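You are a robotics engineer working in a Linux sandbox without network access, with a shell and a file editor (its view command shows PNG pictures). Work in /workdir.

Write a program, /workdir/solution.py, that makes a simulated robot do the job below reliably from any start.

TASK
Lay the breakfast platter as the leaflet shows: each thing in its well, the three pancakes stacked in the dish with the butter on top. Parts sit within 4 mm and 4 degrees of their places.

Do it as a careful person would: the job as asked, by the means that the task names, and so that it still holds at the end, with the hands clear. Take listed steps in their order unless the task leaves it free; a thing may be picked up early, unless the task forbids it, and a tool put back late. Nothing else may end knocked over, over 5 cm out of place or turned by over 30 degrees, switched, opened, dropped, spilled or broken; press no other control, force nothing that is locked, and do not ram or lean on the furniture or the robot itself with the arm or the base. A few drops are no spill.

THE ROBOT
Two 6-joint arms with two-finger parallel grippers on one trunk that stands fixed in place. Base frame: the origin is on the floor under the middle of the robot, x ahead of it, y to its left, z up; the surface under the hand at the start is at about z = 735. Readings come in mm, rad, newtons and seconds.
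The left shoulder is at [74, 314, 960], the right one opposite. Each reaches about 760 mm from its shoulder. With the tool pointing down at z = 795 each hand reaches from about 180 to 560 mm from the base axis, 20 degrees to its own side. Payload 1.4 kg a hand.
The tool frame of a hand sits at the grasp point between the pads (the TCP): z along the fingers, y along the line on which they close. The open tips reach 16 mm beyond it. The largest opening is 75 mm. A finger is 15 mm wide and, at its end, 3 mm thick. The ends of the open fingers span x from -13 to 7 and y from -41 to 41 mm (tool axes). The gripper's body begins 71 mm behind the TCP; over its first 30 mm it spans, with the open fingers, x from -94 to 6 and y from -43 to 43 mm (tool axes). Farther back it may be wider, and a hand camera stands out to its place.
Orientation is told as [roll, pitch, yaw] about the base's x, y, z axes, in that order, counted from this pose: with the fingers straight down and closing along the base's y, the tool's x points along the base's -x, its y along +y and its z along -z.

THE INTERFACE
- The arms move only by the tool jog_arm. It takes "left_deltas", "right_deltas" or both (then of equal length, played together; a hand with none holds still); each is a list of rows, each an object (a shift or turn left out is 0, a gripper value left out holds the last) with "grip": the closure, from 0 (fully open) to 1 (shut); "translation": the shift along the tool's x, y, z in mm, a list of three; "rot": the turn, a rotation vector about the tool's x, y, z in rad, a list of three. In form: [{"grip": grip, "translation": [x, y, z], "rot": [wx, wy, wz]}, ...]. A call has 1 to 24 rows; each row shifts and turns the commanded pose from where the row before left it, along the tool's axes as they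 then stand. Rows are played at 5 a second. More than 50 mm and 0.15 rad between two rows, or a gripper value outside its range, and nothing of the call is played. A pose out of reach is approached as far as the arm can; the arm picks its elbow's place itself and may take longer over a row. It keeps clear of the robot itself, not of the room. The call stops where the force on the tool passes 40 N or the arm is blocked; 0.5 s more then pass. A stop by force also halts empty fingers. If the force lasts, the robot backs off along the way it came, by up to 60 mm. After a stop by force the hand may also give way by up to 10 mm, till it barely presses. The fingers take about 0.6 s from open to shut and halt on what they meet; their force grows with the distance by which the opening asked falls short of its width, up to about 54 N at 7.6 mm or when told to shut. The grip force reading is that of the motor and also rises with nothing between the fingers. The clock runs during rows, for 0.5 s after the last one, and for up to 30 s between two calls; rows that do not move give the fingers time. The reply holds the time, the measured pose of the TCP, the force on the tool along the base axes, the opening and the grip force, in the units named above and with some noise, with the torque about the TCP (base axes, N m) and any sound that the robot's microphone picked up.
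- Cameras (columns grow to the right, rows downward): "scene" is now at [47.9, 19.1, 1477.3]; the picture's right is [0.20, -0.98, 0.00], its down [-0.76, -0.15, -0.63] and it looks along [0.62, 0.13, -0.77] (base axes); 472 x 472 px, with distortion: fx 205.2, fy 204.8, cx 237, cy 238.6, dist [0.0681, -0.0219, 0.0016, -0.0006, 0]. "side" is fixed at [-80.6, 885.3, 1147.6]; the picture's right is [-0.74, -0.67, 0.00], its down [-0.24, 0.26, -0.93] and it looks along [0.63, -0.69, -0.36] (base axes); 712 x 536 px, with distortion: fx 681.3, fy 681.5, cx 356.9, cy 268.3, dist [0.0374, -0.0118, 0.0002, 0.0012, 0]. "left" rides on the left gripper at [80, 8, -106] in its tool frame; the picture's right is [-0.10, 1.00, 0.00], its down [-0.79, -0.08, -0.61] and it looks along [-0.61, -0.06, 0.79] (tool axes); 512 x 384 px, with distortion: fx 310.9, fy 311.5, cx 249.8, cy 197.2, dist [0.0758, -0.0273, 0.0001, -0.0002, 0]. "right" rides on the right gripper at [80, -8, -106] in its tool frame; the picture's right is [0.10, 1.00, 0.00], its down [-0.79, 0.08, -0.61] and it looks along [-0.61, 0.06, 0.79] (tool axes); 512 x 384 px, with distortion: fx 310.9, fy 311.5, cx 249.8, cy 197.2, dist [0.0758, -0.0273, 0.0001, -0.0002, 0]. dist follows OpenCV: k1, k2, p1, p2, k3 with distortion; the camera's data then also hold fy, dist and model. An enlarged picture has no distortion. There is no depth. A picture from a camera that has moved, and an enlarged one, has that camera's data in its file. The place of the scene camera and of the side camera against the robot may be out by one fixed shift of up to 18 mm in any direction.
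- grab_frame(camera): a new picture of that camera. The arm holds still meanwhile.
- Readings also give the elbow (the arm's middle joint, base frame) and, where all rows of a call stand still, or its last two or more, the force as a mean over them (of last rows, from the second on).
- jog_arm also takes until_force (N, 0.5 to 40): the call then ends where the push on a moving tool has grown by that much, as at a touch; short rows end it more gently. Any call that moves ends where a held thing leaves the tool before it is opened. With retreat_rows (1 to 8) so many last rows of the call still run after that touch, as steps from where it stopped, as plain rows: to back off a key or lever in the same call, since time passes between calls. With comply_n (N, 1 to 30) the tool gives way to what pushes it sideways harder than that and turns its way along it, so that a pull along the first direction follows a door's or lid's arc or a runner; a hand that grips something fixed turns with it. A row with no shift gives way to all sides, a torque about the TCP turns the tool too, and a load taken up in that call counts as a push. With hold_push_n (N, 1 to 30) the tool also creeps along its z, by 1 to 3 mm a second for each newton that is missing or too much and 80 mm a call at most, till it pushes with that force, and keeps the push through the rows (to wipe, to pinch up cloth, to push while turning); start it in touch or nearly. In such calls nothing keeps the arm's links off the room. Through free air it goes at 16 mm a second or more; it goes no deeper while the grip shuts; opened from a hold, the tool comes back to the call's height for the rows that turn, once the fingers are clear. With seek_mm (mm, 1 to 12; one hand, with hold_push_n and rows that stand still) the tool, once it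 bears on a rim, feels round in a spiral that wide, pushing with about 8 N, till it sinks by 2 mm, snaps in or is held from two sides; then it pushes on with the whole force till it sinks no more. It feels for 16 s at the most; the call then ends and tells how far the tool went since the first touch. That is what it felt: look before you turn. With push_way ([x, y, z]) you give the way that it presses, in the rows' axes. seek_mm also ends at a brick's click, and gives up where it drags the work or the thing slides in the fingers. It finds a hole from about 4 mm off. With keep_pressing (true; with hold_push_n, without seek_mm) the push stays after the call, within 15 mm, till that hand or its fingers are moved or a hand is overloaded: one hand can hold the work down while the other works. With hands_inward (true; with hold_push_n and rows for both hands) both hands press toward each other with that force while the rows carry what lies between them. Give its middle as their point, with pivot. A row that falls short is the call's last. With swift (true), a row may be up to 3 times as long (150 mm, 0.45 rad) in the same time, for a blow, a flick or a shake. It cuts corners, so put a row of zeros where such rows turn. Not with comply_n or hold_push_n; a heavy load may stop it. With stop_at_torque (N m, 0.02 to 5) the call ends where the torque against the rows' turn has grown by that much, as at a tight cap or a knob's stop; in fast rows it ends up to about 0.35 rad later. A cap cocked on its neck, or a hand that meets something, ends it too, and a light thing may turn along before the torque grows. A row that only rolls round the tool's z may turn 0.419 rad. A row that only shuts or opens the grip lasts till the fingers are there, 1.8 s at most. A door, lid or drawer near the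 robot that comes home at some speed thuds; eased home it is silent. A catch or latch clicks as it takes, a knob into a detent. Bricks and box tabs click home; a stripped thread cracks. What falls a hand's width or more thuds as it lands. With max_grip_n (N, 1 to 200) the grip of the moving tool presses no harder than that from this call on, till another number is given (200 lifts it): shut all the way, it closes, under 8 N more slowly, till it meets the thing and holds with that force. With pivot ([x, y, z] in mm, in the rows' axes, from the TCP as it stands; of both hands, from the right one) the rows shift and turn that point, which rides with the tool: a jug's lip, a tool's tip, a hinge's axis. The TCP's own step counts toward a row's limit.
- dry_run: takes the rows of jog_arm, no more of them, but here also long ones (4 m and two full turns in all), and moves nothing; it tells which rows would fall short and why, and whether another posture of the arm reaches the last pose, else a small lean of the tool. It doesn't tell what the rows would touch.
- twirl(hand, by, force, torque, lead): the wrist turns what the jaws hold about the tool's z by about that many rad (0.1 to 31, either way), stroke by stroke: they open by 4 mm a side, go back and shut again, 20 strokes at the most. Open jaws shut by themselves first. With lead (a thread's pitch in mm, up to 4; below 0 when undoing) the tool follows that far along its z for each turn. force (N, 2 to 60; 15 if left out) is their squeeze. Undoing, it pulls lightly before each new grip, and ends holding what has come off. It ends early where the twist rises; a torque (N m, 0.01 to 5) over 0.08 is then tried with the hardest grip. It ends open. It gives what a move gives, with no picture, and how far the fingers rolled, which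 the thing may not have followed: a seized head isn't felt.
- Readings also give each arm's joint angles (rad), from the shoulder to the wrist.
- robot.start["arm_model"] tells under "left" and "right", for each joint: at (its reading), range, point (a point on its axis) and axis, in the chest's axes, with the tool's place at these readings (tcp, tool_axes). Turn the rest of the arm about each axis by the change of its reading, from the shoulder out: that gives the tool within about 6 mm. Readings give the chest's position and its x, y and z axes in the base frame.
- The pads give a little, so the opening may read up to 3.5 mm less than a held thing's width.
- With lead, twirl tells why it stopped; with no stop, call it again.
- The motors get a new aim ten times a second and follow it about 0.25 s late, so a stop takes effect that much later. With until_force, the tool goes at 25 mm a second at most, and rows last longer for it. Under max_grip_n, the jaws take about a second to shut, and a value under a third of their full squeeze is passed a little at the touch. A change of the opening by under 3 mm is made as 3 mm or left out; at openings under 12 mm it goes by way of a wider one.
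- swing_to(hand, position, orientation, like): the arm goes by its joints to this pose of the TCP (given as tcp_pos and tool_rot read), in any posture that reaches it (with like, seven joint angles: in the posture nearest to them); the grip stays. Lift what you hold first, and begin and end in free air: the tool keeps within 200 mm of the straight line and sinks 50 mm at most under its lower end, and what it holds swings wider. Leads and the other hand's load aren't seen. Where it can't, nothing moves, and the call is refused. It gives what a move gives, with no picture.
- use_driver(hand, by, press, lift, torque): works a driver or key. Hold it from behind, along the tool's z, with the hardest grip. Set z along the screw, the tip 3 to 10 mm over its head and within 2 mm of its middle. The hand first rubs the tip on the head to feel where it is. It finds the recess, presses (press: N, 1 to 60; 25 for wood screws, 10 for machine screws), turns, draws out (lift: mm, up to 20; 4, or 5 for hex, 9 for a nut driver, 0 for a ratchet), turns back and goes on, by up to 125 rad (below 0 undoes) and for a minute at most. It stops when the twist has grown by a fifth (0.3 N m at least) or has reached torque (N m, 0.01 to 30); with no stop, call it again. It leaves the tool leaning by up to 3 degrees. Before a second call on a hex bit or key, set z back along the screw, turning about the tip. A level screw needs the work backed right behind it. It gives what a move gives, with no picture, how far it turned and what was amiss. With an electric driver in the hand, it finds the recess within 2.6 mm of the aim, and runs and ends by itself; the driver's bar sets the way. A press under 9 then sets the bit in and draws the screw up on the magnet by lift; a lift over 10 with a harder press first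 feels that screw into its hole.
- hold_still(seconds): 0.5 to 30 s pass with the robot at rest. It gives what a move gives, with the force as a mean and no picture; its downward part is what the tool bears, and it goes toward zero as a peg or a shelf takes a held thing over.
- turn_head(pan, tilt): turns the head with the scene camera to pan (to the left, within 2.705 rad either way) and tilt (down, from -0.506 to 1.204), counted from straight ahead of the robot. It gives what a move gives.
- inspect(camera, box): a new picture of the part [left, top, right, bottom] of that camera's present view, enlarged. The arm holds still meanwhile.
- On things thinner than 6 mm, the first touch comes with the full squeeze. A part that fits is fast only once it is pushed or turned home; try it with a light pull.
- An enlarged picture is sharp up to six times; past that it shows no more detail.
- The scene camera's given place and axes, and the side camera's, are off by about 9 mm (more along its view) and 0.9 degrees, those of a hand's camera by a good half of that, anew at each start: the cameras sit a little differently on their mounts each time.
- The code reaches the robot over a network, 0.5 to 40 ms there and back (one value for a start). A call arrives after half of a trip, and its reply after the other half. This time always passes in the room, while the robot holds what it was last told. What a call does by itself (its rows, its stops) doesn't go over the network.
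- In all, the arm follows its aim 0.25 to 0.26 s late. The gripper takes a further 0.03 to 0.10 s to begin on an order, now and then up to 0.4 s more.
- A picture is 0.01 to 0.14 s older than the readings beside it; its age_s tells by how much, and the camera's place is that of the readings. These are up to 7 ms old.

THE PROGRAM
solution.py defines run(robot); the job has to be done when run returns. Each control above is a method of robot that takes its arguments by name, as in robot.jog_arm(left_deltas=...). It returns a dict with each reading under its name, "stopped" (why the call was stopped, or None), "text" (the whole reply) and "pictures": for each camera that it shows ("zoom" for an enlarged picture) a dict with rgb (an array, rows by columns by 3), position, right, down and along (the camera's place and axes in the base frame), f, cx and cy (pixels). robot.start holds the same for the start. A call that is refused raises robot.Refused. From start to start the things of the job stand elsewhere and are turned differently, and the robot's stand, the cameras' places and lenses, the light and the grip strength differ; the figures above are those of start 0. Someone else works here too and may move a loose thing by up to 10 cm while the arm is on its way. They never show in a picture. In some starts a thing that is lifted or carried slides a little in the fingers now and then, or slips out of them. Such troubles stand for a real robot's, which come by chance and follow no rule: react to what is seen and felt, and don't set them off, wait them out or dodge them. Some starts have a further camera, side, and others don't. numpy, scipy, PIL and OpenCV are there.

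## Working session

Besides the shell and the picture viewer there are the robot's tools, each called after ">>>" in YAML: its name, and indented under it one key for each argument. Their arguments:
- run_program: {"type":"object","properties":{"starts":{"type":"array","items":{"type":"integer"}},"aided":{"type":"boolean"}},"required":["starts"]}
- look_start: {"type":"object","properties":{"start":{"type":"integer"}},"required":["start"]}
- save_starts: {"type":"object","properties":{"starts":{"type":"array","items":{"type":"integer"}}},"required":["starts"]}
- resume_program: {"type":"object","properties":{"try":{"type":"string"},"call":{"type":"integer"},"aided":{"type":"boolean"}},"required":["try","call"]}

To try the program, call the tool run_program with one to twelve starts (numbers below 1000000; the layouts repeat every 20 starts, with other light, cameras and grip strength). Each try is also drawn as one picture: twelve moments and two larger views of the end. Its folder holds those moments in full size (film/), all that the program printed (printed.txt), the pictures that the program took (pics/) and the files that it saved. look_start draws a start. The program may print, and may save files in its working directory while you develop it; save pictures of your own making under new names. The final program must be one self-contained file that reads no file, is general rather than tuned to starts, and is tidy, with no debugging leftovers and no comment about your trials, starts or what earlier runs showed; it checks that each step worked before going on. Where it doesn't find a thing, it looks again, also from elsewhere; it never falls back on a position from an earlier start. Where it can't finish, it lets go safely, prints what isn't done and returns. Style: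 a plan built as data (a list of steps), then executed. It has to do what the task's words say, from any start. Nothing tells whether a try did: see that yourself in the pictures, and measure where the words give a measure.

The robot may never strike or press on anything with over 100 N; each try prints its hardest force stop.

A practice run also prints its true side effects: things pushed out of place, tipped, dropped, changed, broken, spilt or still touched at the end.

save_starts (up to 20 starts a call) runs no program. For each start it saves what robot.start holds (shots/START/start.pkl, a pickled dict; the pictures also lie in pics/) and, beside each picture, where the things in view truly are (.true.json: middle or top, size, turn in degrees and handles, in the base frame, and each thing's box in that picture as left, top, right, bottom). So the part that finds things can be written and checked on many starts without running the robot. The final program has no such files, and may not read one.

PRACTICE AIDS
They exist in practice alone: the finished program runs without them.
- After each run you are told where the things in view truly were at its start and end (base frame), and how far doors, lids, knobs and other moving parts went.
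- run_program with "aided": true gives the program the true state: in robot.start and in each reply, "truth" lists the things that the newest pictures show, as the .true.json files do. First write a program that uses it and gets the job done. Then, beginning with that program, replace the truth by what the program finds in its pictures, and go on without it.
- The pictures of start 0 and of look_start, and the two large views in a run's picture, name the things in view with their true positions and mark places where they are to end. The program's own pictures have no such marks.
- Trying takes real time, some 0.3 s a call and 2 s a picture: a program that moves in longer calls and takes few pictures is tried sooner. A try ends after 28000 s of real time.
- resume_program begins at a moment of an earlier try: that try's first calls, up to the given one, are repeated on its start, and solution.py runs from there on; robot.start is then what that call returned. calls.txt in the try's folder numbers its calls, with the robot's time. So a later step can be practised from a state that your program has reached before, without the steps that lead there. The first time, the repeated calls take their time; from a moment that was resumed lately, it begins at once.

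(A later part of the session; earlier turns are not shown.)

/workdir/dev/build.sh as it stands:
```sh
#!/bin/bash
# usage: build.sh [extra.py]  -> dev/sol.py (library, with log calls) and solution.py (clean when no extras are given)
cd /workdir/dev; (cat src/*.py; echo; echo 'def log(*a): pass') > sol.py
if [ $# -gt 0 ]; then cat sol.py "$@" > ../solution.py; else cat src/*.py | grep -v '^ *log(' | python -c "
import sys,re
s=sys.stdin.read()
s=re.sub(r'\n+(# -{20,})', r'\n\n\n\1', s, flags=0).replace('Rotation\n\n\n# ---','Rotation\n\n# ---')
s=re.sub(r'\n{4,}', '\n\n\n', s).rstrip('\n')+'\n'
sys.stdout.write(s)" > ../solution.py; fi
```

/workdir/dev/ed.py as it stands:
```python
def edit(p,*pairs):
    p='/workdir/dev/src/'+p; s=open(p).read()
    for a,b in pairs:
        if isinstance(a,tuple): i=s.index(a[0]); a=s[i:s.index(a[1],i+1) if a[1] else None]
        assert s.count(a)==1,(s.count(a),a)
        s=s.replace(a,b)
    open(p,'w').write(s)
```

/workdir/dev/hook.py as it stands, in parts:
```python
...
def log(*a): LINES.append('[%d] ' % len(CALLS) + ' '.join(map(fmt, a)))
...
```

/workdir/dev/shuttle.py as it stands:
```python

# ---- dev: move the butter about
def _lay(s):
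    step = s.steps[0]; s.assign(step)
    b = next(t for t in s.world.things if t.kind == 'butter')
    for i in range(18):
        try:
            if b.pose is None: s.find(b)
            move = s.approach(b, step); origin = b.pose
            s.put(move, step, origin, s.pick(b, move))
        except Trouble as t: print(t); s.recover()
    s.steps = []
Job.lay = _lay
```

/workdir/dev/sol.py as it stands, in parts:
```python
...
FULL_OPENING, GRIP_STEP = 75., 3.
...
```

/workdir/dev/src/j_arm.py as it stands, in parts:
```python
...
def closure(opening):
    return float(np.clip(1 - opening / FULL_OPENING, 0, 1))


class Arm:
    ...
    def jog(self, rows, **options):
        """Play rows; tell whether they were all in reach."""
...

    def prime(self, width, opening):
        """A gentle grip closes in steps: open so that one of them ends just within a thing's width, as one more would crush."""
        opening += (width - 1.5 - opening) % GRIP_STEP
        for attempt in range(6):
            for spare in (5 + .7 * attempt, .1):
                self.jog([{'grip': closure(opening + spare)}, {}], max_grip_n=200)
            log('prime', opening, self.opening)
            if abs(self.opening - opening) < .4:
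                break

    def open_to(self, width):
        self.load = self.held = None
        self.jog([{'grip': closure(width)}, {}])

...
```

>>> run_program:
  starts: [106,86,94,82,93,97,101,109]

```text
start 106: the program ran to its end; ended at 924 s after 490 calls; force stops 0; side effects: breakfast butter broken; picture: runs/044_start106/film.png
truly, at the start (base frame, mm): breakfast platter middle [465.0, -25.0, 742.0], turned -90.0 degrees; blue pancake dish middle [601.0, 408.0, 756.0], turned 72.0 degrees; mini pancake middle [414.0, 379.0, 755.0], turned -93.0 degrees; mini pancake middle [400.0, 246.0, 755.0], turned 88.0 degrees; mini pancake middle [295.0, 219.0, 755.0], turned 85.0 degrees; butter cube middle [485.0, 366.0, 750.0], turned 164.0 degrees; white egg cup middle [476.0, 217.0, 762.0], turned -93.0 degrees; boiled egg middle [562.0, 219.0, 774.0], turned -93.0 degrees; blue coffee cup middle [600.0, -291.0, 772.0], turned 16.0 degrees; corked syrup cruet middle [567.0, -373.0, 788.0], turned -90.0 degrees; white jam pot middle [546.0, -450.0, 763.0], turned 120.0 degrees; jam pot lid middle [393.0, -454.0, 756.0], turned -25.0 degrees; rolled red napkin middle [399.0, -242.0, 759.0], turned 92.0 degrees; dessert fork middle [429.0, -299.0, 751.0], turned 87.0 degrees; egg spoon middle [383.0, -381.0, 751.0], turned -92.0 degrees; pump collar middle [560.0, 564.0, 744.0], turned -90.0 degrees
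truly, at the end (base frame, mm): breakfast platter middle [465.0, -25.0, 742.0], turned -90.0 degrees; blue pancake dish middle [601.0, 408.0, 756.0], turned 72.0 degrees; mini pancake middle [414.0, 379.0, 755.0], turned -93.0 degrees; mini pancake middle [400.0, 246.0, 755.0], turned 88.0 degrees; mini pancake middle [295.0, 219.0, 755.0], turned 85.0 degrees; butter cube middle [455.0, 290.0, 750.0], turned 180.0 degrees; white egg cup middle [476.0, 217.0, 762.0], turned -93.0 degrees; boiled egg middle [562.0, 219.0, 774.0], turned -93.0 degrees; blue coffee cup middle [600.0, -291.0, 772.0], turned 16.0 degrees; corked syrup cruet middle [567.0, -373.0, 788.0], turned -90.0 degrees; white jam pot middle [546.0, -450.0, 763.0], turned 120.0 degrees; jam pot lid middle [393.0, -454.0, 756.0], turned -25.0 degrees; rolled red napkin middle [399.0, -242.0, 759.0], turned 92.0 degrees; dessert fork middle [429.0, -299.0, 751.0], turned 87.0 degrees; egg spoon middle [383.0, -381.0, 751.0], turned -92.0 degrees; green prep board middle [445.0, -353.0, 739.0], turned -90.0 degrees
the fingers did not close on the butter as expected
The platter is laid.

start 86: the program ran to its end; ended at 652 s after 352 calls; force stops 0; side effects: breakfast butter broken; picture: runs/044_start86/film.png
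truly, at the start (base frame, mm): breakfast platter middle [465.0, -25.0, 742.0], turned -90.0 degrees; blue pancake dish middle [601.0, 408.0, 756.0], turned 72.0 degrees; mini pancake middle [414.0, 379.0, 755.0], turned -93.0 degrees; mini pancake middle [400.0, 246.0, 755.0], turned 88.0 degrees; mini pancake middle [295.0, 219.0, 755.0], turned 85.0 degrees; butter cube middle [485.0, 366.0, 750.0], turned 164.0 degrees; white egg cup middle [476.0, 217.0, 762.0], turned -93.0 degrees; boiled egg middle [562.0, 219.0, 774.0], turned -93.0 degrees; blue coffee cup middle [600.0, -291.0, 772.0], turned 16.0 degrees; corked syrup cruet middle [567.0, -373.0, 788.0], turned -90.0 degrees; white jam pot middle [546.0, -450.0, 763.0], turned 120.0 degrees; jam pot lid middle [393.0, -454.0, 756.0], turned -25.0 degrees; rolled red napkin middle [399.0, -242.0, 759.0], turned 92.0 degrees; dessert fork middle [429.0, -299.0, 751.0], turned 87.0 degrees; egg spoon middle [383.0, -381.0, 751.0], turned -92.0 degrees; green prep board middle [448.0, 303.0, 746.0], turned -93.0 degrees
truly, at the end (base frame, mm): breakfast platter middle [465.0, -25.0, 742.0], turned -90.0 degrees; blue pancake dish middle [601.0, 408.0, 756.0], turned 72.0 degrees; mini pancake middle [414.0, 379.0, 755.0], turned -93.0 degrees; mini pancake middle [400.0, 246.0, 755.0], turned 88.0 degrees; mini pancake middle [295.0, 219.0, 755.0], turned 85.0 degrees; butter cube middle [455.0, 291.0, 750.0], turned 91.0 degrees; white egg cup middle [476.0, 217.0, 762.0], turned -93.0 degrees; boiled egg middle [562.0, 219.0, 774.0], turned -93.0 degrees; blue coffee cup middle [600.0, -291.0, 772.0], turned 16.0 degrees; corked syrup cruet middle [567.0, -373.0, 788.0], turned -90.0 degrees;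 white jam pot middle [546.0, -450.0, 763.0], turned 120.0 degrees; jam pot lid middle [393.0, -454.0, 756.0], turned -25.0 degrees; rolled red napkin middle [399.0, -242.0, 759.0], turned 92.0 degrees; dessert fork middle [429.0, -299.0, 751.0], turned 87.0 degrees; egg spoon middle [383.0, -381.0, 751.0], turned -92.0 degrees; green prep board middle [445.0, -353.0, 739.0], turned -90.0 degrees
no way to move the butter
no way to move the butter
no way to move the butter
no way to move the butter
no way to move the butter
no way to move the butter
no way to move the butter
The platter is laid.

start 94: the program ran to its end; ended at 855 s after 476 calls; force stops 0; side effects: breakfast butter broken; picture: runs/044_start94/film.png
truly, at the start (base frame, mm): breakfast platter middle [365.0, 25.0, 742.0], turned -90.0 degrees; blue pancake dish middle [459.0, 418.0, 756.0], turned -29.0 degrees; mini pancake middle [307.0, 429.0, 755.0], turned -90.0 degrees; mini pancake middle [252.0, 318.0, 755.0], turned 63.0 degrees; mini pancake middle [196.0, 431.0, 755.0], turned 103.0 degrees; butter cube middle [200.0, 250.0, 750.0], turned -172.0 degrees; white egg cup middle [377.0, 270.0, 762.0], turned -90.0 degrees; boiled egg middle [537.0, 235.0, 755.0], turned 110.0 degrees; blue coffee cup middle [466.0, -245.0, 772.0], turned -122.0 degrees; corked syrup cruet middle [342.0, -417.0, 788.0], turned 111.0 degrees; white jam pot middle [463.0, -424.0, 763.0], turned -157.0 degrees; jam pot lid middle [244.0, -415.0, 756.0], turned -1.0 degrees; rolled red napkin middle [319.0, -211.0, 759.0], turned 89.0 degrees; dessert fork middle [320.0, -281.0, 751.0], turned -88.0 degrees; egg spoon middle [287.0, -330.0, 751.0], turned -94.0 degrees;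 green prep board middle [351.0, -304.0, 739.0], turned -92.0 degrees
truly, at the end (base frame, mm): breakfast platter middle [365.0, 25.0, 742.0], turned -90.0 degrees; blue pancake dish middle [459.0, 418.0, 756.0], turned -29.0 degrees; mini pancake middle [307.0, 429.0, 755.0], turned -90.0 degrees; mini pancake middle [252.0, 318.0, 755.0], turned 63.0 degrees; mini pancake middle [196.0, 431.0, 755.0], turned 103.0 degrees; butter cube middle [212.0, 266.0, 750.0], turned 134.0 degrees; white egg cup middle [377.0, 270.0, 762.0], turned -90.0 degrees; boiled egg middle [537.0, 235.0, 755.0], turned 110.0 degrees; blue coffee cup middle [466.0, -245.0, 772.0], turned -122.0 degrees; corked syrup cruet middle [342.0, -417.0, 788.0], turned 111.0 degrees; white jam pot middle [463.0, -424.0, 763.0], turned -157.0 degrees; jam pot lid middle [244.0, -415.0, 756.0], turned -1.0 degrees; rolled red napkin middle [319.0, -211.0, 759.0], turned 89.0 degrees; dessert fork middle [320.0, -281.0, 751.0], turned -88.0 degrees; egg spoon middle [287.0, -330.0, 751.0], turned -94.0 degrees; green prep board middle [345.0, 355.0, 746.0], turned -90.0 degrees
the left arm stopped: stopped in row 8 (left hand): the held thing left the tool; the commanded pose is now the measured one
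the fingers did not close on the butter as expected
The platter is laid.

start 82: the program ran to its end; ended at 822 s after 452 calls; force stops 0; side effects: none; picture: runs/044_start82/film.png
truly, at the start (base frame, mm): breakfast platter middle [413.0, 66.0, 742.0], turned -90.0 degrees; blue pancake dish middle [489.0, 510.0, 756.0], turned 67.0 degrees; mini pancake middle [357.0, 477.0, 755.0], turned -90.0 degrees; mini pancake middle [350.0, 385.0, 755.0], turned -20.0 degrees; mini pancake middle [261.0, 503.0, 755.0], turned 27.0 degrees; butter cube middle [270.0, 368.0, 750.0], turned -80.0 degrees; white egg cup middle [458.0, 344.0, 762.0], turned -178.0 degrees; boiled egg middle [580.0, 197.0, 755.0], turned -79.0 degrees; blue coffee cup middle [511.0, -196.0, 772.0], turned 175.0 degrees; corked syrup cruet middle [469.0, -281.0, 788.0], turned -21.0 degrees; white jam pot middle [542.0, -358.0, 763.0], turned 86.0 degrees; jam pot lid middle [304.0, -361.0, 756.0], turned -66.0 degrees; rolled red napkin middle [297.0, -175.0, 759.0], turned -94.0 degrees; dessert fork middle [327.0, -227.0, 751.0], turned -88.0 degrees; egg spoon middle [327.0, -283.0, 751.0], turned -92.0 degrees; green prep board middle [389.0, -255.0, 739.0], turned -90.0 degrees
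truly, at the end (base frame, mm): breakfast platter middle [413.0, 66.0, 742.0], turned -90.0 degrees; blue pancake dish middle [489.0, 510.0, 756.0], turned 67.0 degrees; mini pancake middle [357.0, 477.0, 755.0], turned -90.0 degrees; mini pancake middle [350.0, 385.0, 755.0], turned -20.0 degrees; mini pancake middle [261.0, 503.0, 755.0], turned 27.0 degrees; butter cube middle [271.0, 425.0, 750.0], turned -46.0 degrees; white egg cup middle [458.0, 344.0, 762.0], turned -178.0 degrees; boiled egg middle [580.0, 197.0, 755.0], turned -79.0 degrees; blue coffee cup middle [511.0, -196.0, 772.0], turned 175.0 degrees; corked syrup cruet middle [469.0, -281.0, 788.0], turned -21.0 degrees; white jam pot middle [542.0, -358.0, 763.0], turned 86.0 degrees; jam pot lid middle [304.0, -361.0, 756.0], turned -66.0 degrees; rolled red napkin middle [297.0, -175.0, 759.0], turned -94.0 degrees; dessert fork middle [327.0, -227.0, 751.0], turned -88.0 degrees; egg spoon middle [327.0, -283.0, 751.0], turned -92.0 degrees; green prep board middle [395.0, 403.0, 746.0], turned -90.0 degrees
The platter is laid.

start 93: the program ran to its end; ended at 848 s after 470 calls; force stops 0; side effects: none; picture: runs/044_start93/film.png
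truly, at the start (base frame, mm): breakfast platter middle [515.0, 75.0, 742.0], turned -90.0 degrees; blue pancake dish middle [666.0, 456.0, 756.0], turned 16.0 degrees; mini pancake middle [483.0, 461.0, 755.0], turned -79.0 degrees; mini pancake middle [437.0, 305.0, 755.0], turned -103.0 degrees; mini pancake middle [392.0, 470.0, 755.0], turned 164.0 degrees; butter cube middle [463.0, 531.0, 747.0], turned -89.0 degrees; white egg cup middle [514.0, 365.0, 762.0], turned 17.0 degrees; boiled egg middle [652.0, 206.0, 754.0], turned 25.0 degrees; blue coffee cup middle [601.0, -186.0, 772.0], turned -117.0 degrees; corked syrup cruet middle [397.0, -347.0, 788.0], turned 85.0 degrees; white jam pot middle [671.0, -366.0, 760.0], turned -15.0 degrees; jam pot lid middle [494.0, -362.0, 756.0], turned 20.0 degrees; rolled red napkin middle [425.0, -170.0, 759.0], turned -87.0 degrees; dessert fork middle [428.0, -230.0, 751.0], turned -85.0 degrees; egg spoon middle [430.0, -286.0, 751.0], turned -89.0 degrees; green prep board middle [495.0, 403.0, 746.0], turned -90.0 degrees
truly, at the end (base frame, mm): breakfast platter middle [515.0, 75.0, 742.0], turned -90.0 degrees; blue pancake dish middle [667.0, 457.0, 756.0], turned 17.0 degrees; mini pancake middle [484.0, 461.0, 755.0], turned -79.0 degrees; mini pancake middle [439.0, 305.0, 755.0], turned -103.0 degrees; mini pancake middle [393.0, 470.0, 755.0], turned 164.0 degrees; butter cube middle [505.0, 316.0, 750.0], turned -90.0 degrees; white egg cup middle [516.0, 366.0, 762.0], turned 17.0 degrees; boiled egg middle [652.0, 206.0, 754.0], turned 25.0 degrees; blue coffee cup middle [601.0, -186.0, 772.0], turned -117.0 degrees; corked syrup cruet middle [397.0, -347.0, 788.0], turned 85.0 degrees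; white jam pot middle [671.0, -366.0, 760.0], turned -15.0 degrees; jam pot lid middle [494.0, -362.0, 756.0], turned 20.0 degrees; rolled red napkin middle [425.0, -170.0, 759.0], turned -87.0 degrees; dessert fork middle [428.0, -230.0, 751.0], turned -85.0 degrees; egg spoon middle [430.0, -286.0, 751.0], turned -89.0 degrees; green prep board middle [497.0, 404.0, 746.0], turned -90.0 degrees
The platter is laid.

start 97: the program ran to its end; ended at 939 s after 500 calls; force stops 0; side effects: none; picture: runs/044_start97/film.png
truly, at the start (base frame, mm): breakfast platter middle [446.0, 74.0, 742.0], turned -90.0 degrees; blue pancake dish middle [598.0, 478.0, 756.0], turned -105.0 degrees; mini pancake middle [423.0, 533.0, 754.0], turned -79.0 degrees; mini pancake middle [419.0, 354.0, 755.0], turned 66.0 degrees; mini pancake middle [314.0, 531.0, 754.0], turned 45.0 degrees; butter cube middle [308.0, 347.0, 750.0], turned 9.0 degrees; white egg cup middle [503.0, 348.0, 762.0], turned 175.0 degrees; boiled egg middle [605.0, 244.0, 755.0], turned 34.0 degrees; blue coffee cup middle [591.0, -203.0, 772.0], turned -174.0 degrees; corked syrup cruet middle [604.0, -342.0, 788.0], turned 53.0 degrees; white jam pot middle [508.0, -262.0, 763.0], turned 81.0 degrees; jam pot lid middle [418.0, -370.0, 756.0], turned -60.0 degrees; rolled red napkin middle [383.0, -165.0, 759.0], turned -90.0 degrees; dessert fork middle [383.0, -225.0, 751.0], turned -88.0 degrees; egg spoon middle [383.0, -281.0, 751.0], turned -92.0 degrees; wooden crank knob middle [560.0, -540.0, 753.0], turned -90.0 degrees
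truly, at the end (base frame, mm): breakfast platter middle [446.0, 74.0, 742.0], turned -90.0 degrees; blue pancake dish middle [598.0, 478.0, 756.0], turned -105.0 degrees; mini pancake middle [423.0, 533.0, 754.0], turned -79.0 degrees; mini pancake middle [419.0, 354.0, 755.0], turned 66.0 degrees; mini pancake middle [314.0, 531.0, 754.0], turned 45.0 degrees; butter cube middle [306.0, 313.0, 750.0], turned 23.0 degrees; white egg cup middle [503.0, 348.0, 762.0], turned 175.0 degrees; boiled egg middle [605.0, 244.0, 755.0], turned 34.0 degrees; blue coffee cup middle [591.0, -203.0, 772.0], turned -174.0 degrees; corked syrup cruet middle [604.0, -342.0, 788.0], turned 53.0 degrees; white jam pot middle [508.0, -262.0, 763.0], turned 81.0 degrees; jam pot lid middle [418.0, -370.0, 756.0], turned -60.0 degrees; rolled red napkin middle [383.0, -165.0, 759.0], turned -90.0 degrees; dessert fork middle [383.0, -225.0, 751.0], turned -88.0 degrees; egg spoon middle [383.0, -281.0, 751.0], turned -92.0 degrees; green prep board middle [441.0, 409.0, 746.0], turned -89.0 degrees
The platter is laid.

start 101: the program ran to its end; ended at 850 s after 421 calls; force stops 0; side effects: breakfast butter broken; picture: runs/044_start101/film.png
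truly, at the start (base frame, mm): breakfast platter middle [415.0, 25.0, 742.0], turned -90.0 degrees; blue pancake dish middle [497.0, 385.0, 756.0], turned -48.0 degrees; mini pancake middle [347.0, 433.0, 755.0], turned -93.0 degrees; mini pancake middle [335.0, 341.0, 755.0], turned -23.0 degrees; mini pancake middle [261.0, 487.0, 754.0], turned -85.0 degrees; butter cube middle [246.0, 271.0, 750.0], turned 105.0 degrees; white egg cup middle [431.0, 251.0, 762.0], turned 62.0 degrees; boiled egg middle [340.0, 221.0, 763.0], turned 46.0 degrees; blue coffee cup middle [515.0, -236.0, 772.0], turned -122.0 degrees; corked syrup cruet middle [391.0, -386.0, 788.0], turned 31.0 degrees; white jam pot middle [547.0, -413.0, 763.0], turned -60.0 degrees; jam pot lid middle [322.0, -392.0, 756.0], turned 85.0 degrees; rolled red napkin middle [341.0, -206.0, 759.0], turned -92.0 degrees; dessert fork middle [339.0, -266.0, 751.0], turned -90.0 degrees; egg spoon middle [337.0, -322.0, 751.0], turned -94.0 degrees; green prep board middle [381.0, 357.0, 746.0], turned -93.0 degrees
truly, at the end (base frame, mm): breakfast platter middle [415.0, 25.0, 742.0], turned -90.0 degrees; blue pancake dish middle [497.0, 385.0, 756.0], turned -48.0 degrees; mini pancake middle [347.0, 433.0, 755.0], turned -93.0 degrees; mini pancake middle [335.0, 341.0, 755.0], turned -23.0 degrees; mini pancake middle [261.0, 487.0, 754.0], turned -85.0 degrees; butter cube middle [242.0, 225.0, 742.0], turned 88.0 degrees; white egg cup middle [431.0, 251.0, 762.0], turned 62.0 degrees; boiled egg middle [340.0, 221.0, 763.0], turned 46.0 degrees; blue coffee cup middle [515.0, -236.0, 772.0], turned -122.0 degrees; corked syrup cruet middle [391.0, -386.0, 788.0], turned 31.0 degrees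; white jam pot middle [547.0, -413.0, 763.0], turned -60.0 degrees; jam pot lid middle [322.0, -392.0, 756.0], turned 85.0 degrees; rolled red napkin middle [341.0, -206.0, 759.0], turned -92.0 degrees; dessert fork middle [339.0, -266.0, 751.0], turned -90.0 degrees; egg spoon middle [337.0, -322.0, 751.0], turned -94.0 degrees; green prep board middle [381.0, 357.0, 746.0], turned -93.0 degrees
the fingers did not close on the butter as expected
the fingers did not close on the butter as expected
the fingers did not close on the butter as expected
the fingers did not close on the butter as expected
the fingers did not close on the butter as expected
the fingers did not close on the butter as expected
the fingers did not close on the butter as expected
the fingers did not close on the butter as expected
The platter is laid.

start 109: the program ran to its end; ended at 922 s after 503 calls; force stops 0; side effects: none; picture: runs/044_start109/film.png
truly, at the start (base frame, mm): breakfast platter middle [406.0, -32.0, 742.0], turned -91.0 degrees; blue pancake dish middle [480.0, 434.0, 755.0], turned -152.0 degrees; mini pancake middle [351.0, 377.0, 755.0], turned -89.0 degrees; mini pancake middle [345.0, 231.0, 755.0], turned 123.0 degrees; mini pancake middle [263.0, 362.0, 755.0], turned 51.0 degrees; butter cube middle [251.0, 203.0, 750.0], turned -27.0 degrees; white egg cup middle [535.0, 195.0, 762.0], turned -97.0 degrees; boiled egg middle [436.0, 276.0, 770.0], turned -176.0 degrees; blue coffee cup middle [511.0, -291.0, 772.0], turned -121.0 degrees; corked syrup cruet middle [626.0, -416.0, 756.0], turned -89.0 degrees; white jam pot middle [488.0, -394.0, 763.0], turned 174.0 degrees; jam pot lid middle [399.0, -456.0, 756.0], turned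 157.0 degrees; rolled red napkin middle [336.0, -263.0, 759.0], turned -91.0 degrees; dessert fork middle [335.0, -323.0, 751.0], turned -89.0 degrees; egg spoon middle [334.0, -379.0, 751.0], turned -93.0 degrees; green prep board middle [397.0, -352.0, 739.0], turned -91.0 degrees
truly, at the end (base frame, mm): breakfast platter middle [406.0, -32.0, 742.0], turned -91.0 degrees; blue pancake dish middle [480.0, 434.0, 755.0], turned -152.0 degrees; mini pancake middle [351.0, 377.0, 755.0], turned -89.0 degrees; mini pancake middle [345.0, 231.0, 755.0], turned 123.0 degrees; mini pancake middle [263.0, 362.0, 755.0], turned 51.0 degrees; butter cube middle [248.0, 160.0, 742.0], turned -180.0 degrees; white egg cup middle [535.0, 195.0, 762.0], turned -97.0 degrees; boiled egg middle [436.0, 276.0, 770.0], turned -176.0 degrees; blue coffee cup middle [511.0, -291.0, 772.0], turned -121.0 degrees; corked syrup cruet middle [626.0, -416.0, 756.0], turned -89.0 degrees; white jam pot middle [488.0, -394.0, 763.0], turned 174.0 degrees; jam pot lid middle [399.0, -456.0, 756.0], turned 157.0 degrees; rolled red napkin middle [336.0, -263.0, 759.0], turned -91.0 degrees; dessert fork middle [335.0, -323.0, 751.0], turned -89.0 degrees; egg spoon middle [334.0, -379.0, 751.0], turned -93.0 degrees; green prep board middle [397.0, -352.0, 739.0], turned -91.0 degrees
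The platter is laid.
```

```bash
cd /workdir; for s in 106 86 94 82 93 97 101 109; do echo "== $s"; grep -E "prime|pick" runs/044_start$s/log.txt | awk '/prime/{printf "%s:%s ", $1,$4} /pick/{printf "-> %s %s | ", $(NF-1), $NF}'; echo; done; cat dev/gp1.py
```

```text
== 106
[72]:45.10 -> 21.20 1.80 | [97]:45.10 -> 20.70 4.30 | [122]:44.70 -> 20.60 5.10 | [143]:44.50 -> 20.60 6.10 | [163]:44.50 -> 20.60 5.90 | [185]:44.50 -> 21.10 3.40 | [207]:45.10 -> 20.70 4.20 | [233]:44.90 -> 20.60 5.00 | [255]:44.50 -> 20.60 5.60 | [275]:44.50 -> 21.10 3.60 | [301]:45.20 [303]:45.20 [305]:45.20 [307]:45.20 [309]:45.20 [311]:45.20 -> 16.80 7.10 | [336]:44.90 -> 20.70 4.90 | [361]:44.70 -> 21.10 2.00 | [384]:45.10 -> 17.50 2.80 | [409]:44.50 -> 20.60 5.70 | [433]:44.50 -> 20.60 6.60 | [455]:45.10 -> 16.20 6.60 | [470]:45.10 -> 21.20 1.90 | 
== 86
[73]:44.90 -> 20.90 4.60 | [97]:44.70 -> 20.60 5.10 | [118]:44.70 -> 21.20 2.00 | [140]:44.90 -> 20.90 4.40 | [161]:44.70 -> 21.20 2.30 | [187]:44.90 -> 20.90 4.10 | [212]:44.70 -> 21.20 2.00 | [234]:45.20 [236]:45.20 [238]:45.20 [240]:45.20 [242]:45.20 [244]:45.20 -> 17.10 5.40 | [268]:44.90 -> 20.60 4.20 | [293]:44.70 -> 20.60 5.10 | [315]:44.70 -> 21.20 2.20 | 
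== 94
[73]:41.90 -> 20.70 4.70 | [95]:44.80 -> 20.50 5.30 | [119]:44.60 -> 20.50 6.10 | [140]:44.60 -> 20.50 6.20 | [163]:44.60 -> 21.10 2.80 | [187]:45.00 -> 20.90 4.70 | [207]:45.00 -> 21.20 2.20 | [230]:45.00 -> 20.90 4.00 | [251]:44.80 -> 21.20 2.90 | [273]:45.20 [275]:45.20 [277]:45.20 [279]:45.20 [281]:45.20 [283]:45.20 -> 20.90 4.30 | [302]:44.80 -> 21.20 2.20 | [321]:45.00 -> 20.90 4.20 | [341]:44.80 -> 21.20 2.50 | [362]:45.20 [364]:45.20 [366]:45.20 [368]:45.20 [370]:45.20 [372]:45.20 -> 20.90 4.00 | [392]:44.80 -> 20.70 4.70 | [414]:45.00 -> 20.30 2.20 | [433]:45.00 -> 17.50 6.10 | [456]:45.20 [458]:45.20 [460]:45.20 [462]:45.20 [464]:45.20 [466]:45.20 -> 16.70 4.70 | 
== 82
[74]:45.10 -> 20.90 5.00 | [94]:44.90 -> 21.10 2.00 | [115]:45.10 -> 20.90 5.00 | [138]:44.90 -> 20.60 4.90 | [159]:44.60 -> 21.10 2.60 | [182]:45.10 -> 20.90 4.20 | [201]:44.90 -> 21.10 2.50 | [222]:45.10 -> 20.90 4.60 | [242]:44.90 -> 20.60 5.10 | [262]:44.60 -> 20.60 5.40 | [282]:44.60 -> 21.10 3.20 | [302]:45.10 -> 20.90 4.30 | [322]:44.90 -> 20.90 5.00 | [344]:44.90 -> 21.10 2.40 | [366]:45.10 -> 21.40 1.90 | [388]:45.10 -> 21.40 1.80 | [409]:45.10 -> 20.90 4.50 | [434]:44.90 -> 20.60 4.70 | 
== 93
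[71]:45.10 -> 20.70 4.40 | [99]:41.80 -> 20.70 4.50 | [118]:44.80 -> 21.50 2.40 | [139]:45.10 -> 20.40 5.20 | [159]:45.10 -> 20.70 3.40 | [182]:44.80 -> 20.00 6.20 | [206]:45.10 -> 20.70 2.40 | [225]:44.80 -> 20.00 7.20 | [246]:44.80 -> 20.40 3.80 | [267]:45.10 -> 20.40 2.70 | [295]:44.40 -> 20.40 4.40 | [321]:44.40 -> 20.40 4.70 | [341]:45.10 -> 20.00 6.70 | [362]:44.80 -> 20.00 6.70 | [385]:44.80 -> 20.00 7.10 | [408]:44.80 -> 20.00 6.60 | [428]:44.80 -> 20.00 6.80 | [449]:44.80 -> 20.00 6.70 | 
== 97
[75]:45.10 -> 21.40 2.40 | [97]:45.10 -> 21.40 2.10 | [121]:45.10 -> 20.90 3.60 | [144]:44.90 -> 21.20 2.10 | [164]:45.10 -> 21.20 2.30 | [195]:45.20 [197]:45.20 [199]:45.20 [201]:45.20 [203]:45.20 [205]:45.20 -> 21.10 4.20 | [229]:45.10 -> 20.70 4.10 | [250]:44.90 -> 20.70 4.70 | [272]:44.90 -> 21.20 2.30 | [294]:45.10 -> 20.60 5.90 | [317]:44.50 -> 21.10 2.80 | [341]:45.10 -> 21.40 1.80 | [362]:45.10 -> 20.70 3.30 | [385]:44.90 -> 21.20 2.50 | [412]:45.10 -> 20.70 4.60 | [434]:44.90 -> 20.70 4.70 | [456]:44.90 -> 20.70 5.00 | [478]:44.70 -> 20.70 5.30 | 
== 101
[73]:44.90 -> 21.40 1.90 | [96]:44.90 -> 20.80 4.70 | [120]:44.90 -> 20.80 5.20 | [142]:44.60 -> 20.50 5.40 | [168]:44.60 -> 21.10 2.60 | [187]:44.90 -> 16.80 5.70 | [207]:44.90 -> 17.50 2.30 | [226]:44.90 -> 17.50 2.20 | [248]:44.90 -> 17.50 2.60 | [268]:44.90 -> 17.50 2.30 | [294]:44.90 -> 16.50 5.10 | [309]:44.90 -> 16.20 7.00 | [324]:44.90 -> 15.80 7.20 | [356]:44.90 -> 15.20 7.10 | [371]:44.90 -> 15.80 3.50 | [385]:44.90 -> 15.80 4.10 | [399]:44.90 -> 15.80 4.50 | [412]:44.90 -> 15.80 4.00 | 
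== 109
[68]:45.00 -> 21.30 1.70 | [95]:45.00 -> 20.70 3.60 | [115]:44.70 -> 20.70 4.90 | [139]:44.70 -> 20.70 5.70 | [164]:44.70 -> 20.70 4.60 | [192]:44.70 -> 20.70 5.20 | [214]:44.70 -> 21.30 2.20 | [238]:45.00 -> 20.70 4.40 | [258]:44.70 -> 21.30 1.40 | [283]:45.00 -> 20.70 4.20 | [307]:44.70 -> 21.30 2.50 | [329]:45.30 [331]:45.30 [333]:45.30 [335]:45.30 [337]:45.30 [339]:45.30 -> 21.00 3.90 | [360]:45.00 -> 21.30 1.70 | [382]:45.00 -> 21.30 2.50 | [403]:45.30 [405]:45.30 [407]:45.30 [409]:45.30 [411]:45.30 [413]:45.30 -> 18.60 5.50 | [434]:44.70 -> 18.00 4.60 | [455]:45.00 -> 18.60 2.30 | [484]:45.00 -> 18.60 2.10 | 
import pickle,sys,numpy as np
np.set_printoptions(precision=1,suppress=True,linewidth=200)
st,C=pickle.load(open('/workdir/runs/%s/calls.pkl'%sys.argv[1],'rb'))
for i in range(int(sys.argv[2]),int(sys.argv[3])):
    n,k,r=C[i]
    h='left' if 'left_deltas' in k or k.get('camera')=='left' else 'right'
    rows=k.get(h+'_deltas',[])
    tr=[t for t in r.get('truth',[]) if sys.argv[4] in t.get('name','')] if len(sys.argv)>4 else ''
    print(i,n,len(rows),[x.get('grip') for x in rows if 'grip' in x],{a:b for a,b in k.items() if 'deltas' not in a},'t',r.get('time'),'open',r.get(h+'_opening'),'ff',r.get(h+'_finger_force'),np.array(r.get(h+'_tcp_pos',[])),np.array(r.get(h+'_contact_force',[])),r.get('stopped'),tr)
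    if len(sys.argv)>5: print(r['text'])
```

```bash
cd /workdir/dev; cat > /tmp/e1.py <<'EOF'
import sys; sys.path.insert(0,'/workdir/dev')
from ed import edit
edit('j_arm.py', (("    def prime(self, width, opening):", "    def open_to(self, width):"),
'''    def prime(self, width, opening):
        """A gentle grip closes in steps: open so that one of them ends just within a thing's width, as one more would crush."""
        opening += (width - 1.8 - opening) % GRIP_STEP
        asked = opening
        for _ in range(6):
            for spare in (6, 0):
                self.jog([{'grip': closure(asked + spare)}, {}], max_grip_n=200)
            log('prime', opening, self.opening)
            if abs(self.opening - opening) < .25:
                break
            asked += np.clip(.7 * (opening - self.opening), -.5, .5)

'''))
EOF
python /tmp/e1.py; bash build.sh hook.py shuttle.py
```

```text
(no output)
```

>>> run_program:
  starts: [106,86,94,101,109,97]

```text
start 106: the program ran to its end; ended at 802 s after 401 calls; force stops 0; side effects: breakfast butter broken; picture: runs/045_start106/film.png
truly, at the start (base frame, mm): breakfast platter middle [465.0, -25.0, 742.0], turned -90.0 degrees; blue pancake dish middle [601.0, 408.0, 756.0], turned 72.0 degrees; mini pancake middle [414.0, 379.0, 755.0], turned -93.0 degrees; mini pancake middle [400.0, 246.0, 755.0], turned 88.0 degrees; mini pancake middle [295.0, 219.0, 755.0], turned 85.0 degrees; butter cube middle [485.0, 366.0, 750.0], turned 164.0 degrees; white egg cup middle [476.0, 217.0, 762.0], turned -93.0 degrees; boiled egg middle [562.0, 219.0, 774.0], turned -93.0 degrees; blue coffee cup middle [600.0, -291.0, 772.0], turned 16.0 degrees; corked syrup cruet middle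 [567.0, -373.0, 788.0], turned -90.0 degrees; white jam pot middle [546.0, -450.0, 763.0], turned 120.0 degrees; jam pot lid middle [393.0, -454.0, 756.0], turned -25.0 degrees; rolled red napkin middle [399.0, -242.0, 759.0], turned 92.0 degrees; dessert fork middle [429.0, -299.0, 751.0], turned 87.0 degrees; egg spoon middle [383.0, -381.0, 751.0], turned -92.0 degrees; pump collar middle [560.0, 564.0, 744.0], turned -90.0 degrees
truly, at the end (base frame, mm): breakfast platter middle [465.0, -25.0, 742.0], turned -90.0 degrees; blue pancake dish middle [601.0, 408.0, 756.0], turned 72.0 degrees; mini pancake middle [414.0, 379.0, 755.0], turned -93.0 degrees; mini pancake middle [400.0, 246.0, 755.0], turned 88.0 degrees; mini pancake middle [295.0, 219.0, 755.0], turned 85.0 degrees; butter cube middle [457.0, 290.0, 750.0], turned 179.0 degrees; white egg cup middle [476.0, 217.0, 762.0], turned -93.0 degrees; boiled egg middle [562.0, 219.0, 774.0], turned -93.0 degrees; blue coffee cup middle [600.0, -291.0, 772.0], turned 16.0 degrees; corked syrup cruet middle [567.0, -373.0, 788.0], turned -90.0 degrees; white jam pot middle [546.0, -450.0, 763.0], turned 120.0 degrees; jam pot lid middle [393.0, -454.0, 756.0], turned -25.0 degrees; rolled red napkin middle [399.0, -242.0, 759.0], turned 92.0 degrees; dessert fork middle [429.0, -299.0, 751.0], turned 87.0 degrees; egg spoon middle [383.0, -381.0, 751.0], turned -92.0 degrees; green prep board middle [445.0, -353.0, 739.0], turned -90.0 degrees
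no way to move the butter
no way to move the butter
no way to move the butter
no way to move the butter
no way to move the butter
no way to move the butter
no way to move the butter
no way to move the butter
no way to move the butter
The platter is laid.

start 86: the program ran to its end; ended at 1057 s after 614 calls; force stops 0; side effects: breakfast butter broken; picture: runs/045_start86/film.png
truly, at the start (base frame, mm): breakfast platter middle [465.0, -25.0, 742.0], turned -90.0 degrees; blue pancake dish middle [601.0, 408.0, 756.0], turned 72.0 degrees; mini pancake middle [414.0, 379.0, 755.0], turned -93.0 degrees; mini pancake middle [400.0, 246.0, 755.0], turned 88.0 degrees; mini pancake middle [295.0, 219.0, 755.0], turned 85.0 degrees; butter cube middle [485.0, 366.0, 750.0], turned 164.0 degrees; white egg cup middle [476.0, 217.0, 762.0], turned -93.0 degrees; boiled egg middle [562.0, 219.0, 774.0], turned -93.0 degrees; blue coffee cup middle [600.0, -291.0, 772.0], turned 16.0 degrees; corked syrup cruet middle [567.0, -373.0, 788.0], turned -90.0 degrees; white jam pot middle [546.0, -450.0, 763.0], turned 120.0 degrees; jam pot lid middle [393.0, -454.0, 756.0], turned -25.0 degrees; rolled red napkin middle [399.0, -242.0, 759.0], turned 92.0 degrees; dessert fork middle [429.0, -299.0, 751.0], turned 87.0 degrees; egg spoon middle [383.0, -381.0, 751.0], turned -92.0 degrees; green prep board middle [448.0, 303.0, 746.0], turned -93.0 degrees
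truly, at the end (base frame, mm): breakfast platter middle [465.0, -25.0, 742.0], turned -90.0 degrees; blue pancake dish middle [601.0, 408.0, 756.0], turned 72.0 degrees; mini pancake middle [414.0, 379.0, 755.0], turned -93.0 degrees; mini pancake middle [400.0, 246.0, 755.0], turned 88.0 degrees; mini pancake middle [295.0, 219.0, 755.0], turned 85.0 degrees; butter cube middle [455.0, 289.0, 750.0], turned 180.0 degrees; white egg cup middle [476.0, 217.0, 762.0], turned -93.0 degrees; boiled egg middle [562.0, 219.0, 774.0], turned -93.0 degrees; blue coffee cup middle [600.0, -291.0, 772.0], turned 16.0 degrees; corked syrup cruet middle [567.0, -373.0, 788.0], turned -90.0 degrees; white jam pot middle [546.0, -450.0, 763.0], turned 120.0 degrees; jam pot lid middle [393.0, -454.0, 756.0], turned -25.0 degrees; rolled red napkin middle [399.0, -242.0, 759.0], turned 92.0 degrees; dessert fork middle [429.0, -299.0, 751.0], turned 87.0 degrees; egg spoon middle [383.0, -381.0, 751.0], turned -92.0 degrees; green prep board middle [445.0, -353.0, 739.0], turned -90.0 degrees
the fingers did not close on the butter as expected
the fingers did not close on the butter as expected
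the fingers did not close on the butter as expected
no way to move the butter
no way to move the butter
The platter is laid.

start 94: the program did not end by itself; ended at 22973 s after 60203 calls; force stops 0; side effects: breakfast butter broken; picture: runs/045_start94/film.png
truly, at the start (base frame, mm): breakfast platter middle [365.0, 25.0, 742.0], turned -90.0 degrees; blue pancake dish middle [459.0, 418.0, 756.0], turned -29.0 degrees; mini pancake middle [307.0, 429.0, 755.0], turned -90.0 degrees; mini pancake middle [252.0, 318.0, 755.0], turned 63.0 degrees; mini pancake middle [196.0, 431.0, 755.0], turned 103.0 degrees; butter cube middle [200.0, 250.0, 750.0], turned -172.0 degrees; white egg cup middle [377.0, 270.0, 762.0], turned -90.0 degrees; boiled egg middle [537.0, 235.0, 755.0], turned 110.0 degrees; blue coffee cup middle [466.0, -245.0, 772.0], turned -122.0 degrees; corked syrup cruet middle [342.0, -417.0, 788.0], turned 111.0 degrees; white jam pot middle [463.0, -424.0, 763.0], turned -157.0 degrees; jam pot lid middle [244.0, -415.0, 756.0], turned -1.0 degrees; rolled red napkin middle [319.0, -211.0, 759.0], turned 89.0 degrees; dessert fork middle [320.0, -281.0, 751.0], turned -88.0 degrees; egg spoon middle [287.0, -330.0, 751.0], turned -94.0 degrees; green prep board middle [351.0, -304.0, 739.0], turned -92.0 degrees
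truly, at the end (base frame, mm): breakfast platter middle [365.0, 25.0, 742.0], turned -90.0 degrees; blue pancake dish middle [459.0, 418.0, 756.0], turned -29.0 degrees; mini pancake middle [307.0, 429.0, 755.0], turned -90.0 degrees; mini pancake middle [252.0, 318.0, 755.0], turned 63.0 degrees; mini pancake middle [196.0, 431.0, 755.0], turned 103.0 degrees; butter cube middle [396.0, 318.0, 750.0], turned 179.0 degrees; white egg cup middle [377.0, 270.0, 762.0], turned -90.0 degrees; boiled egg middle [537.0, 235.0, 755.0], turned 110.0 degrees; blue coffee cup middle [466.0, -245.0, 772.0], turned -122.0 degrees; corked syrup cruet middle [342.0, -417.0, 788.0], turned 111.0 degrees; white jam pot middle [463.0, -424.0, 763.0], turned -157.0 degrees; jam pot lid middle [244.0, -415.0, 756.0], turned -1.0 degrees; rolled red napkin middle [319.0, -211.0, 759.0], turned 89.0 degrees; dessert fork middle [320.0, -281.0, 751.0], turned -88.0 degrees; egg spoon middle [287.0, -330.0, 751.0], turned -94.0 degrees; wooden crank knob middle [460.0, -590.0, 753.0], turned -90.0 degrees
the fingers did not close on the butter as expected
no way to move the butter
no way to move the butter
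no way to move the butter
no way to move the butter
no way to move the butter
no way to move the butter
no way to move the butter
no way to move the butter
no way to move the butter
no way to move the butter
no way to move the butter
no way to move the butter
no way to move the butter
no way to move the butter
no way to move the butter

start 101: the program ran to its end; ended at 896 s after 526 calls; force stops 0; side effects: breakfast butter broken; picture: runs/045_start101/film.png
truly, at the start (base frame, mm): breakfast platter middle [415.0, 25.0, 742.0], turned -90.0 degrees; blue pancake dish middle [497.0, 385.0, 756.0], turned -48.0 degrees; mini pancake middle [347.0, 433.0, 755.0], turned -93.0 degrees; mini pancake middle [335.0, 341.0, 755.0], turned -23.0 degrees; mini pancake middle [261.0, 487.0, 754.0], turned -85.0 degrees; butter cube middle [246.0, 271.0, 750.0], turned 105.0 degrees; white egg cup middle [431.0, 251.0, 762.0], turned 62.0 degrees; boiled egg middle [340.0, 221.0, 763.0], turned 46.0 degrees; blue coffee cup middle [515.0, -236.0, 772.0], turned -122.0 degrees; corked syrup cruet middle [391.0, -386.0, 788.0], turned 31.0 degrees; white jam pot middle [547.0, -413.0, 763.0], turned -60.0 degrees; jam pot lid middle [322.0, -392.0, 756.0], turned 85.0 degrees; rolled red napkin middle [341.0, -206.0, 759.0], turned -92.0 degrees; dessert fork middle [339.0, -266.0, 751.0], turned -90.0 degrees; egg spoon middle [337.0, -322.0, 751.0], turned -94.0 degrees; green prep board middle [381.0, 357.0, 746.0], turned -93.0 degrees
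truly, at the end (base frame, mm): breakfast platter middle [415.0, 25.0, 742.0], turned -90.0 degrees; blue pancake dish middle [497.0, 385.0, 756.0], turned -48.0 degrees; mini pancake middle [347.0, 433.0, 755.0], turned -93.0 degrees; mini pancake middle [335.0, 341.0, 755.0], turned -23.0 degrees; mini pancake middle [261.0, 487.0, 754.0], turned -85.0 degrees; butter cube middle [245.0, 125.0, 742.0], turned 112.0 degrees; white egg cup middle [431.0, 251.0, 762.0], turned 62.0 degrees; boiled egg middle [340.0, 221.0, 763.0], turned 46.0 degrees; blue coffee cup middle [515.0, -236.0, 772.0], turned -122.0 degrees; corked syrup cruet middle [391.0, -386.0, 788.0], turned 31.0 degrees; white jam pot middle [547.0, -413.0, 763.0], turned -60.0 degrees; jam pot lid middle [322.0, -392.0, 756.0], turned 85.0 degrees; rolled red napkin middle [341.0, -206.0, 759.0], turned -92.0 degrees; dessert fork middle [339.0, -266.0, 751.0], turned -90.0 degrees; egg spoon middle [337.0, -322.0, 751.0], turned -94.0 degrees; green prep board middle [381.0, 357.0, 746.0], turned -93.0 degrees
the butter is not where it was
The platter is laid.

start 109: the program ran to its end; ended at 1095 s after 657 calls; force stops 0; side effects: breakfast butter broken; picture: runs/045_start109/film.png
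truly, at the start (base frame, mm): breakfast platter middle [406.0, -32.0, 742.0], turned -91.0 degrees; blue pancake dish middle [480.0, 434.0, 755.0], turned -152.0 degrees; mini pancake middle [351.0, 377.0, 755.0], turned -89.0 degrees; mini pancake middle [345.0, 231.0, 755.0], turned 123.0 degrees; mini pancake middle [263.0, 362.0, 755.0], turned 51.0 degrees; butter cube middle [251.0, 203.0, 750.0], turned -27.0 degrees; white egg cup middle [535.0, 195.0, 762.0], turned -97.0 degrees; boiled egg middle [436.0, 276.0, 770.0], turned -176.0 degrees; blue coffee cup middle [511.0, -291.0, 772.0], turned -121.0 degrees; corked syrup cruet middle [626.0, -416.0, 756.0], turned -89.0 degrees; white jam pot middle [488.0, -394.0, 763.0], turned 174.0 degrees; jam pot lid middle [399.0, -456.0, 756.0], turned 157.0 degrees; rolled red napkin middle [336.0, -263.0, 759.0], turned -91.0 degrees; dessert fork middle [335.0, -323.0, 751.0], turned -89.0 degrees; egg spoon middle [334.0, -379.0, 751.0], turned -93.0 degrees; green prep board middle [397.0, -352.0, 739.0], turned -91.0 degrees
truly, at the end (base frame, mm): breakfast platter middle [406.0, -32.0, 742.0], turned -91.0 degrees; blue pancake dish middle [480.0, 434.0, 755.0], turned -152.0 degrees; mini pancake middle [351.0, 377.0, 755.0], turned -89.0 degrees; mini pancake middle [345.0, 231.0, 755.0], turned 123.0 degrees; mini pancake middle [263.0, 362.0, 755.0], turned 51.0 degrees; butter cube middle [250.0, 159.0, 742.0], turned -180.0 degrees; white egg cup middle [535.0, 195.0, 762.0], turned -97.0 degrees; boiled egg middle [436.0, 276.0, 770.0], turned -176.0 degrees; blue coffee cup middle [511.0, -291.0, 772.0], turned -121.0 degrees; corked syrup cruet middle [626.0, -416.0, 756.0], turned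 -89.0 degrees; white jam pot middle [488.0, -394.0, 763.0], turned 174.0 degrees; jam pot lid middle [399.0, -456.0, 756.0], turned 157.0 degrees; rolled red napkin middle [336.0, -263.0, 759.0], turned -91.0 degrees; dessert fork middle [335.0, -323.0, 751.0], turned -89.0 degrees; egg spoon middle [334.0, -379.0, 751.0], turned -93.0 degrees; green prep board middle [397.0, -352.0, 739.0], turned -91.0 degrees
The platter is laid.

start 97: the program ran to its end; ended at 1113 s after 638 calls; force stops 0; side effects: none; picture: runs/045_start97/film.png
truly, at the start (base frame, mm): breakfast platter middle [446.0, 74.0, 742.0], turned -90.0 degrees; blue pancake dish middle [598.0, 478.0, 756.0], turned -105.0 degrees; mini pancake middle [423.0, 533.0, 754.0], turned -79.0 degrees; mini pancake middle [419.0, 354.0, 755.0], turned 66.0 degrees; mini pancake middle [314.0, 531.0, 754.0], turned 45.0 degrees; butter cube middle [308.0, 347.0, 750.0], turned 9.0 degrees; white egg cup middle [503.0, 348.0, 762.0], turned 175.0 degrees; boiled egg middle [605.0, 244.0, 755.0], turned 34.0 degrees; blue coffee cup middle [591.0, -203.0, 772.0], turned -174.0 degrees; corked syrup cruet middle [604.0, -342.0, 788.0], turned 53.0 degrees; white jam pot middle [508.0, -262.0, 763.0], turned 81.0 degrees; jam pot lid middle [418.0, -370.0, 756.0], turned -60.0 degrees; rolled red napkin middle [383.0, -165.0, 759.0], turned -90.0 degrees; dessert fork middle [383.0, -225.0, 751.0], turned -88.0 degrees; egg spoon middle [383.0, -281.0, 751.0], turned -92.0 degrees; wooden crank knob middle [560.0, -540.0, 753.0], turned -90.0 degrees
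truly, at the end (base frame, mm): breakfast platter middle [446.0, 74.0, 742.0], turned -90.0 degrees; blue pancake dish middle [598.0, 478.0, 756.0], turned -105.0 degrees; mini pancake middle [423.0, 533.0, 754.0], turned -79.0 degrees; mini pancake middle [419.0, 354.0, 755.0], turned 66.0 degrees; mini pancake middle [314.0, 531.0, 754.0], turned 45.0 degrees; butter cube middle [303.0, 314.0, 750.0], turned 22.0 degrees; white egg cup middle [503.0, 348.0, 762.0], turned 175.0 degrees; boiled egg middle [605.0, 244.0, 755.0], turned 34.0 degrees; blue coffee cup middle [591.0, -203.0, 772.0], turned -174.0 degrees; corked syrup cruet middle [604.0, -342.0, 788.0], turned 53.0 degrees; white jam pot middle [508.0, -262.0, 763.0], turned 81.0 degrees; jam pot lid middle [418.0, -370.0, 756.0], turned -60.0 degrees; rolled red napkin middle [383.0, -165.0, 759.0], turned -90.0 degrees; dessert fork middle [383.0, -225.0, 751.0], turned -88.0 degrees; egg spoon middle [383.0, -281.0, 751.0], turned -92.0 degrees; green prep board middle [441.0, 409.0, 746.0], turned -89.0 degrees
dish: the butter cannot be put there the way it is held
dish: the butter cannot be put there the way it is held
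The platter is laid.
```

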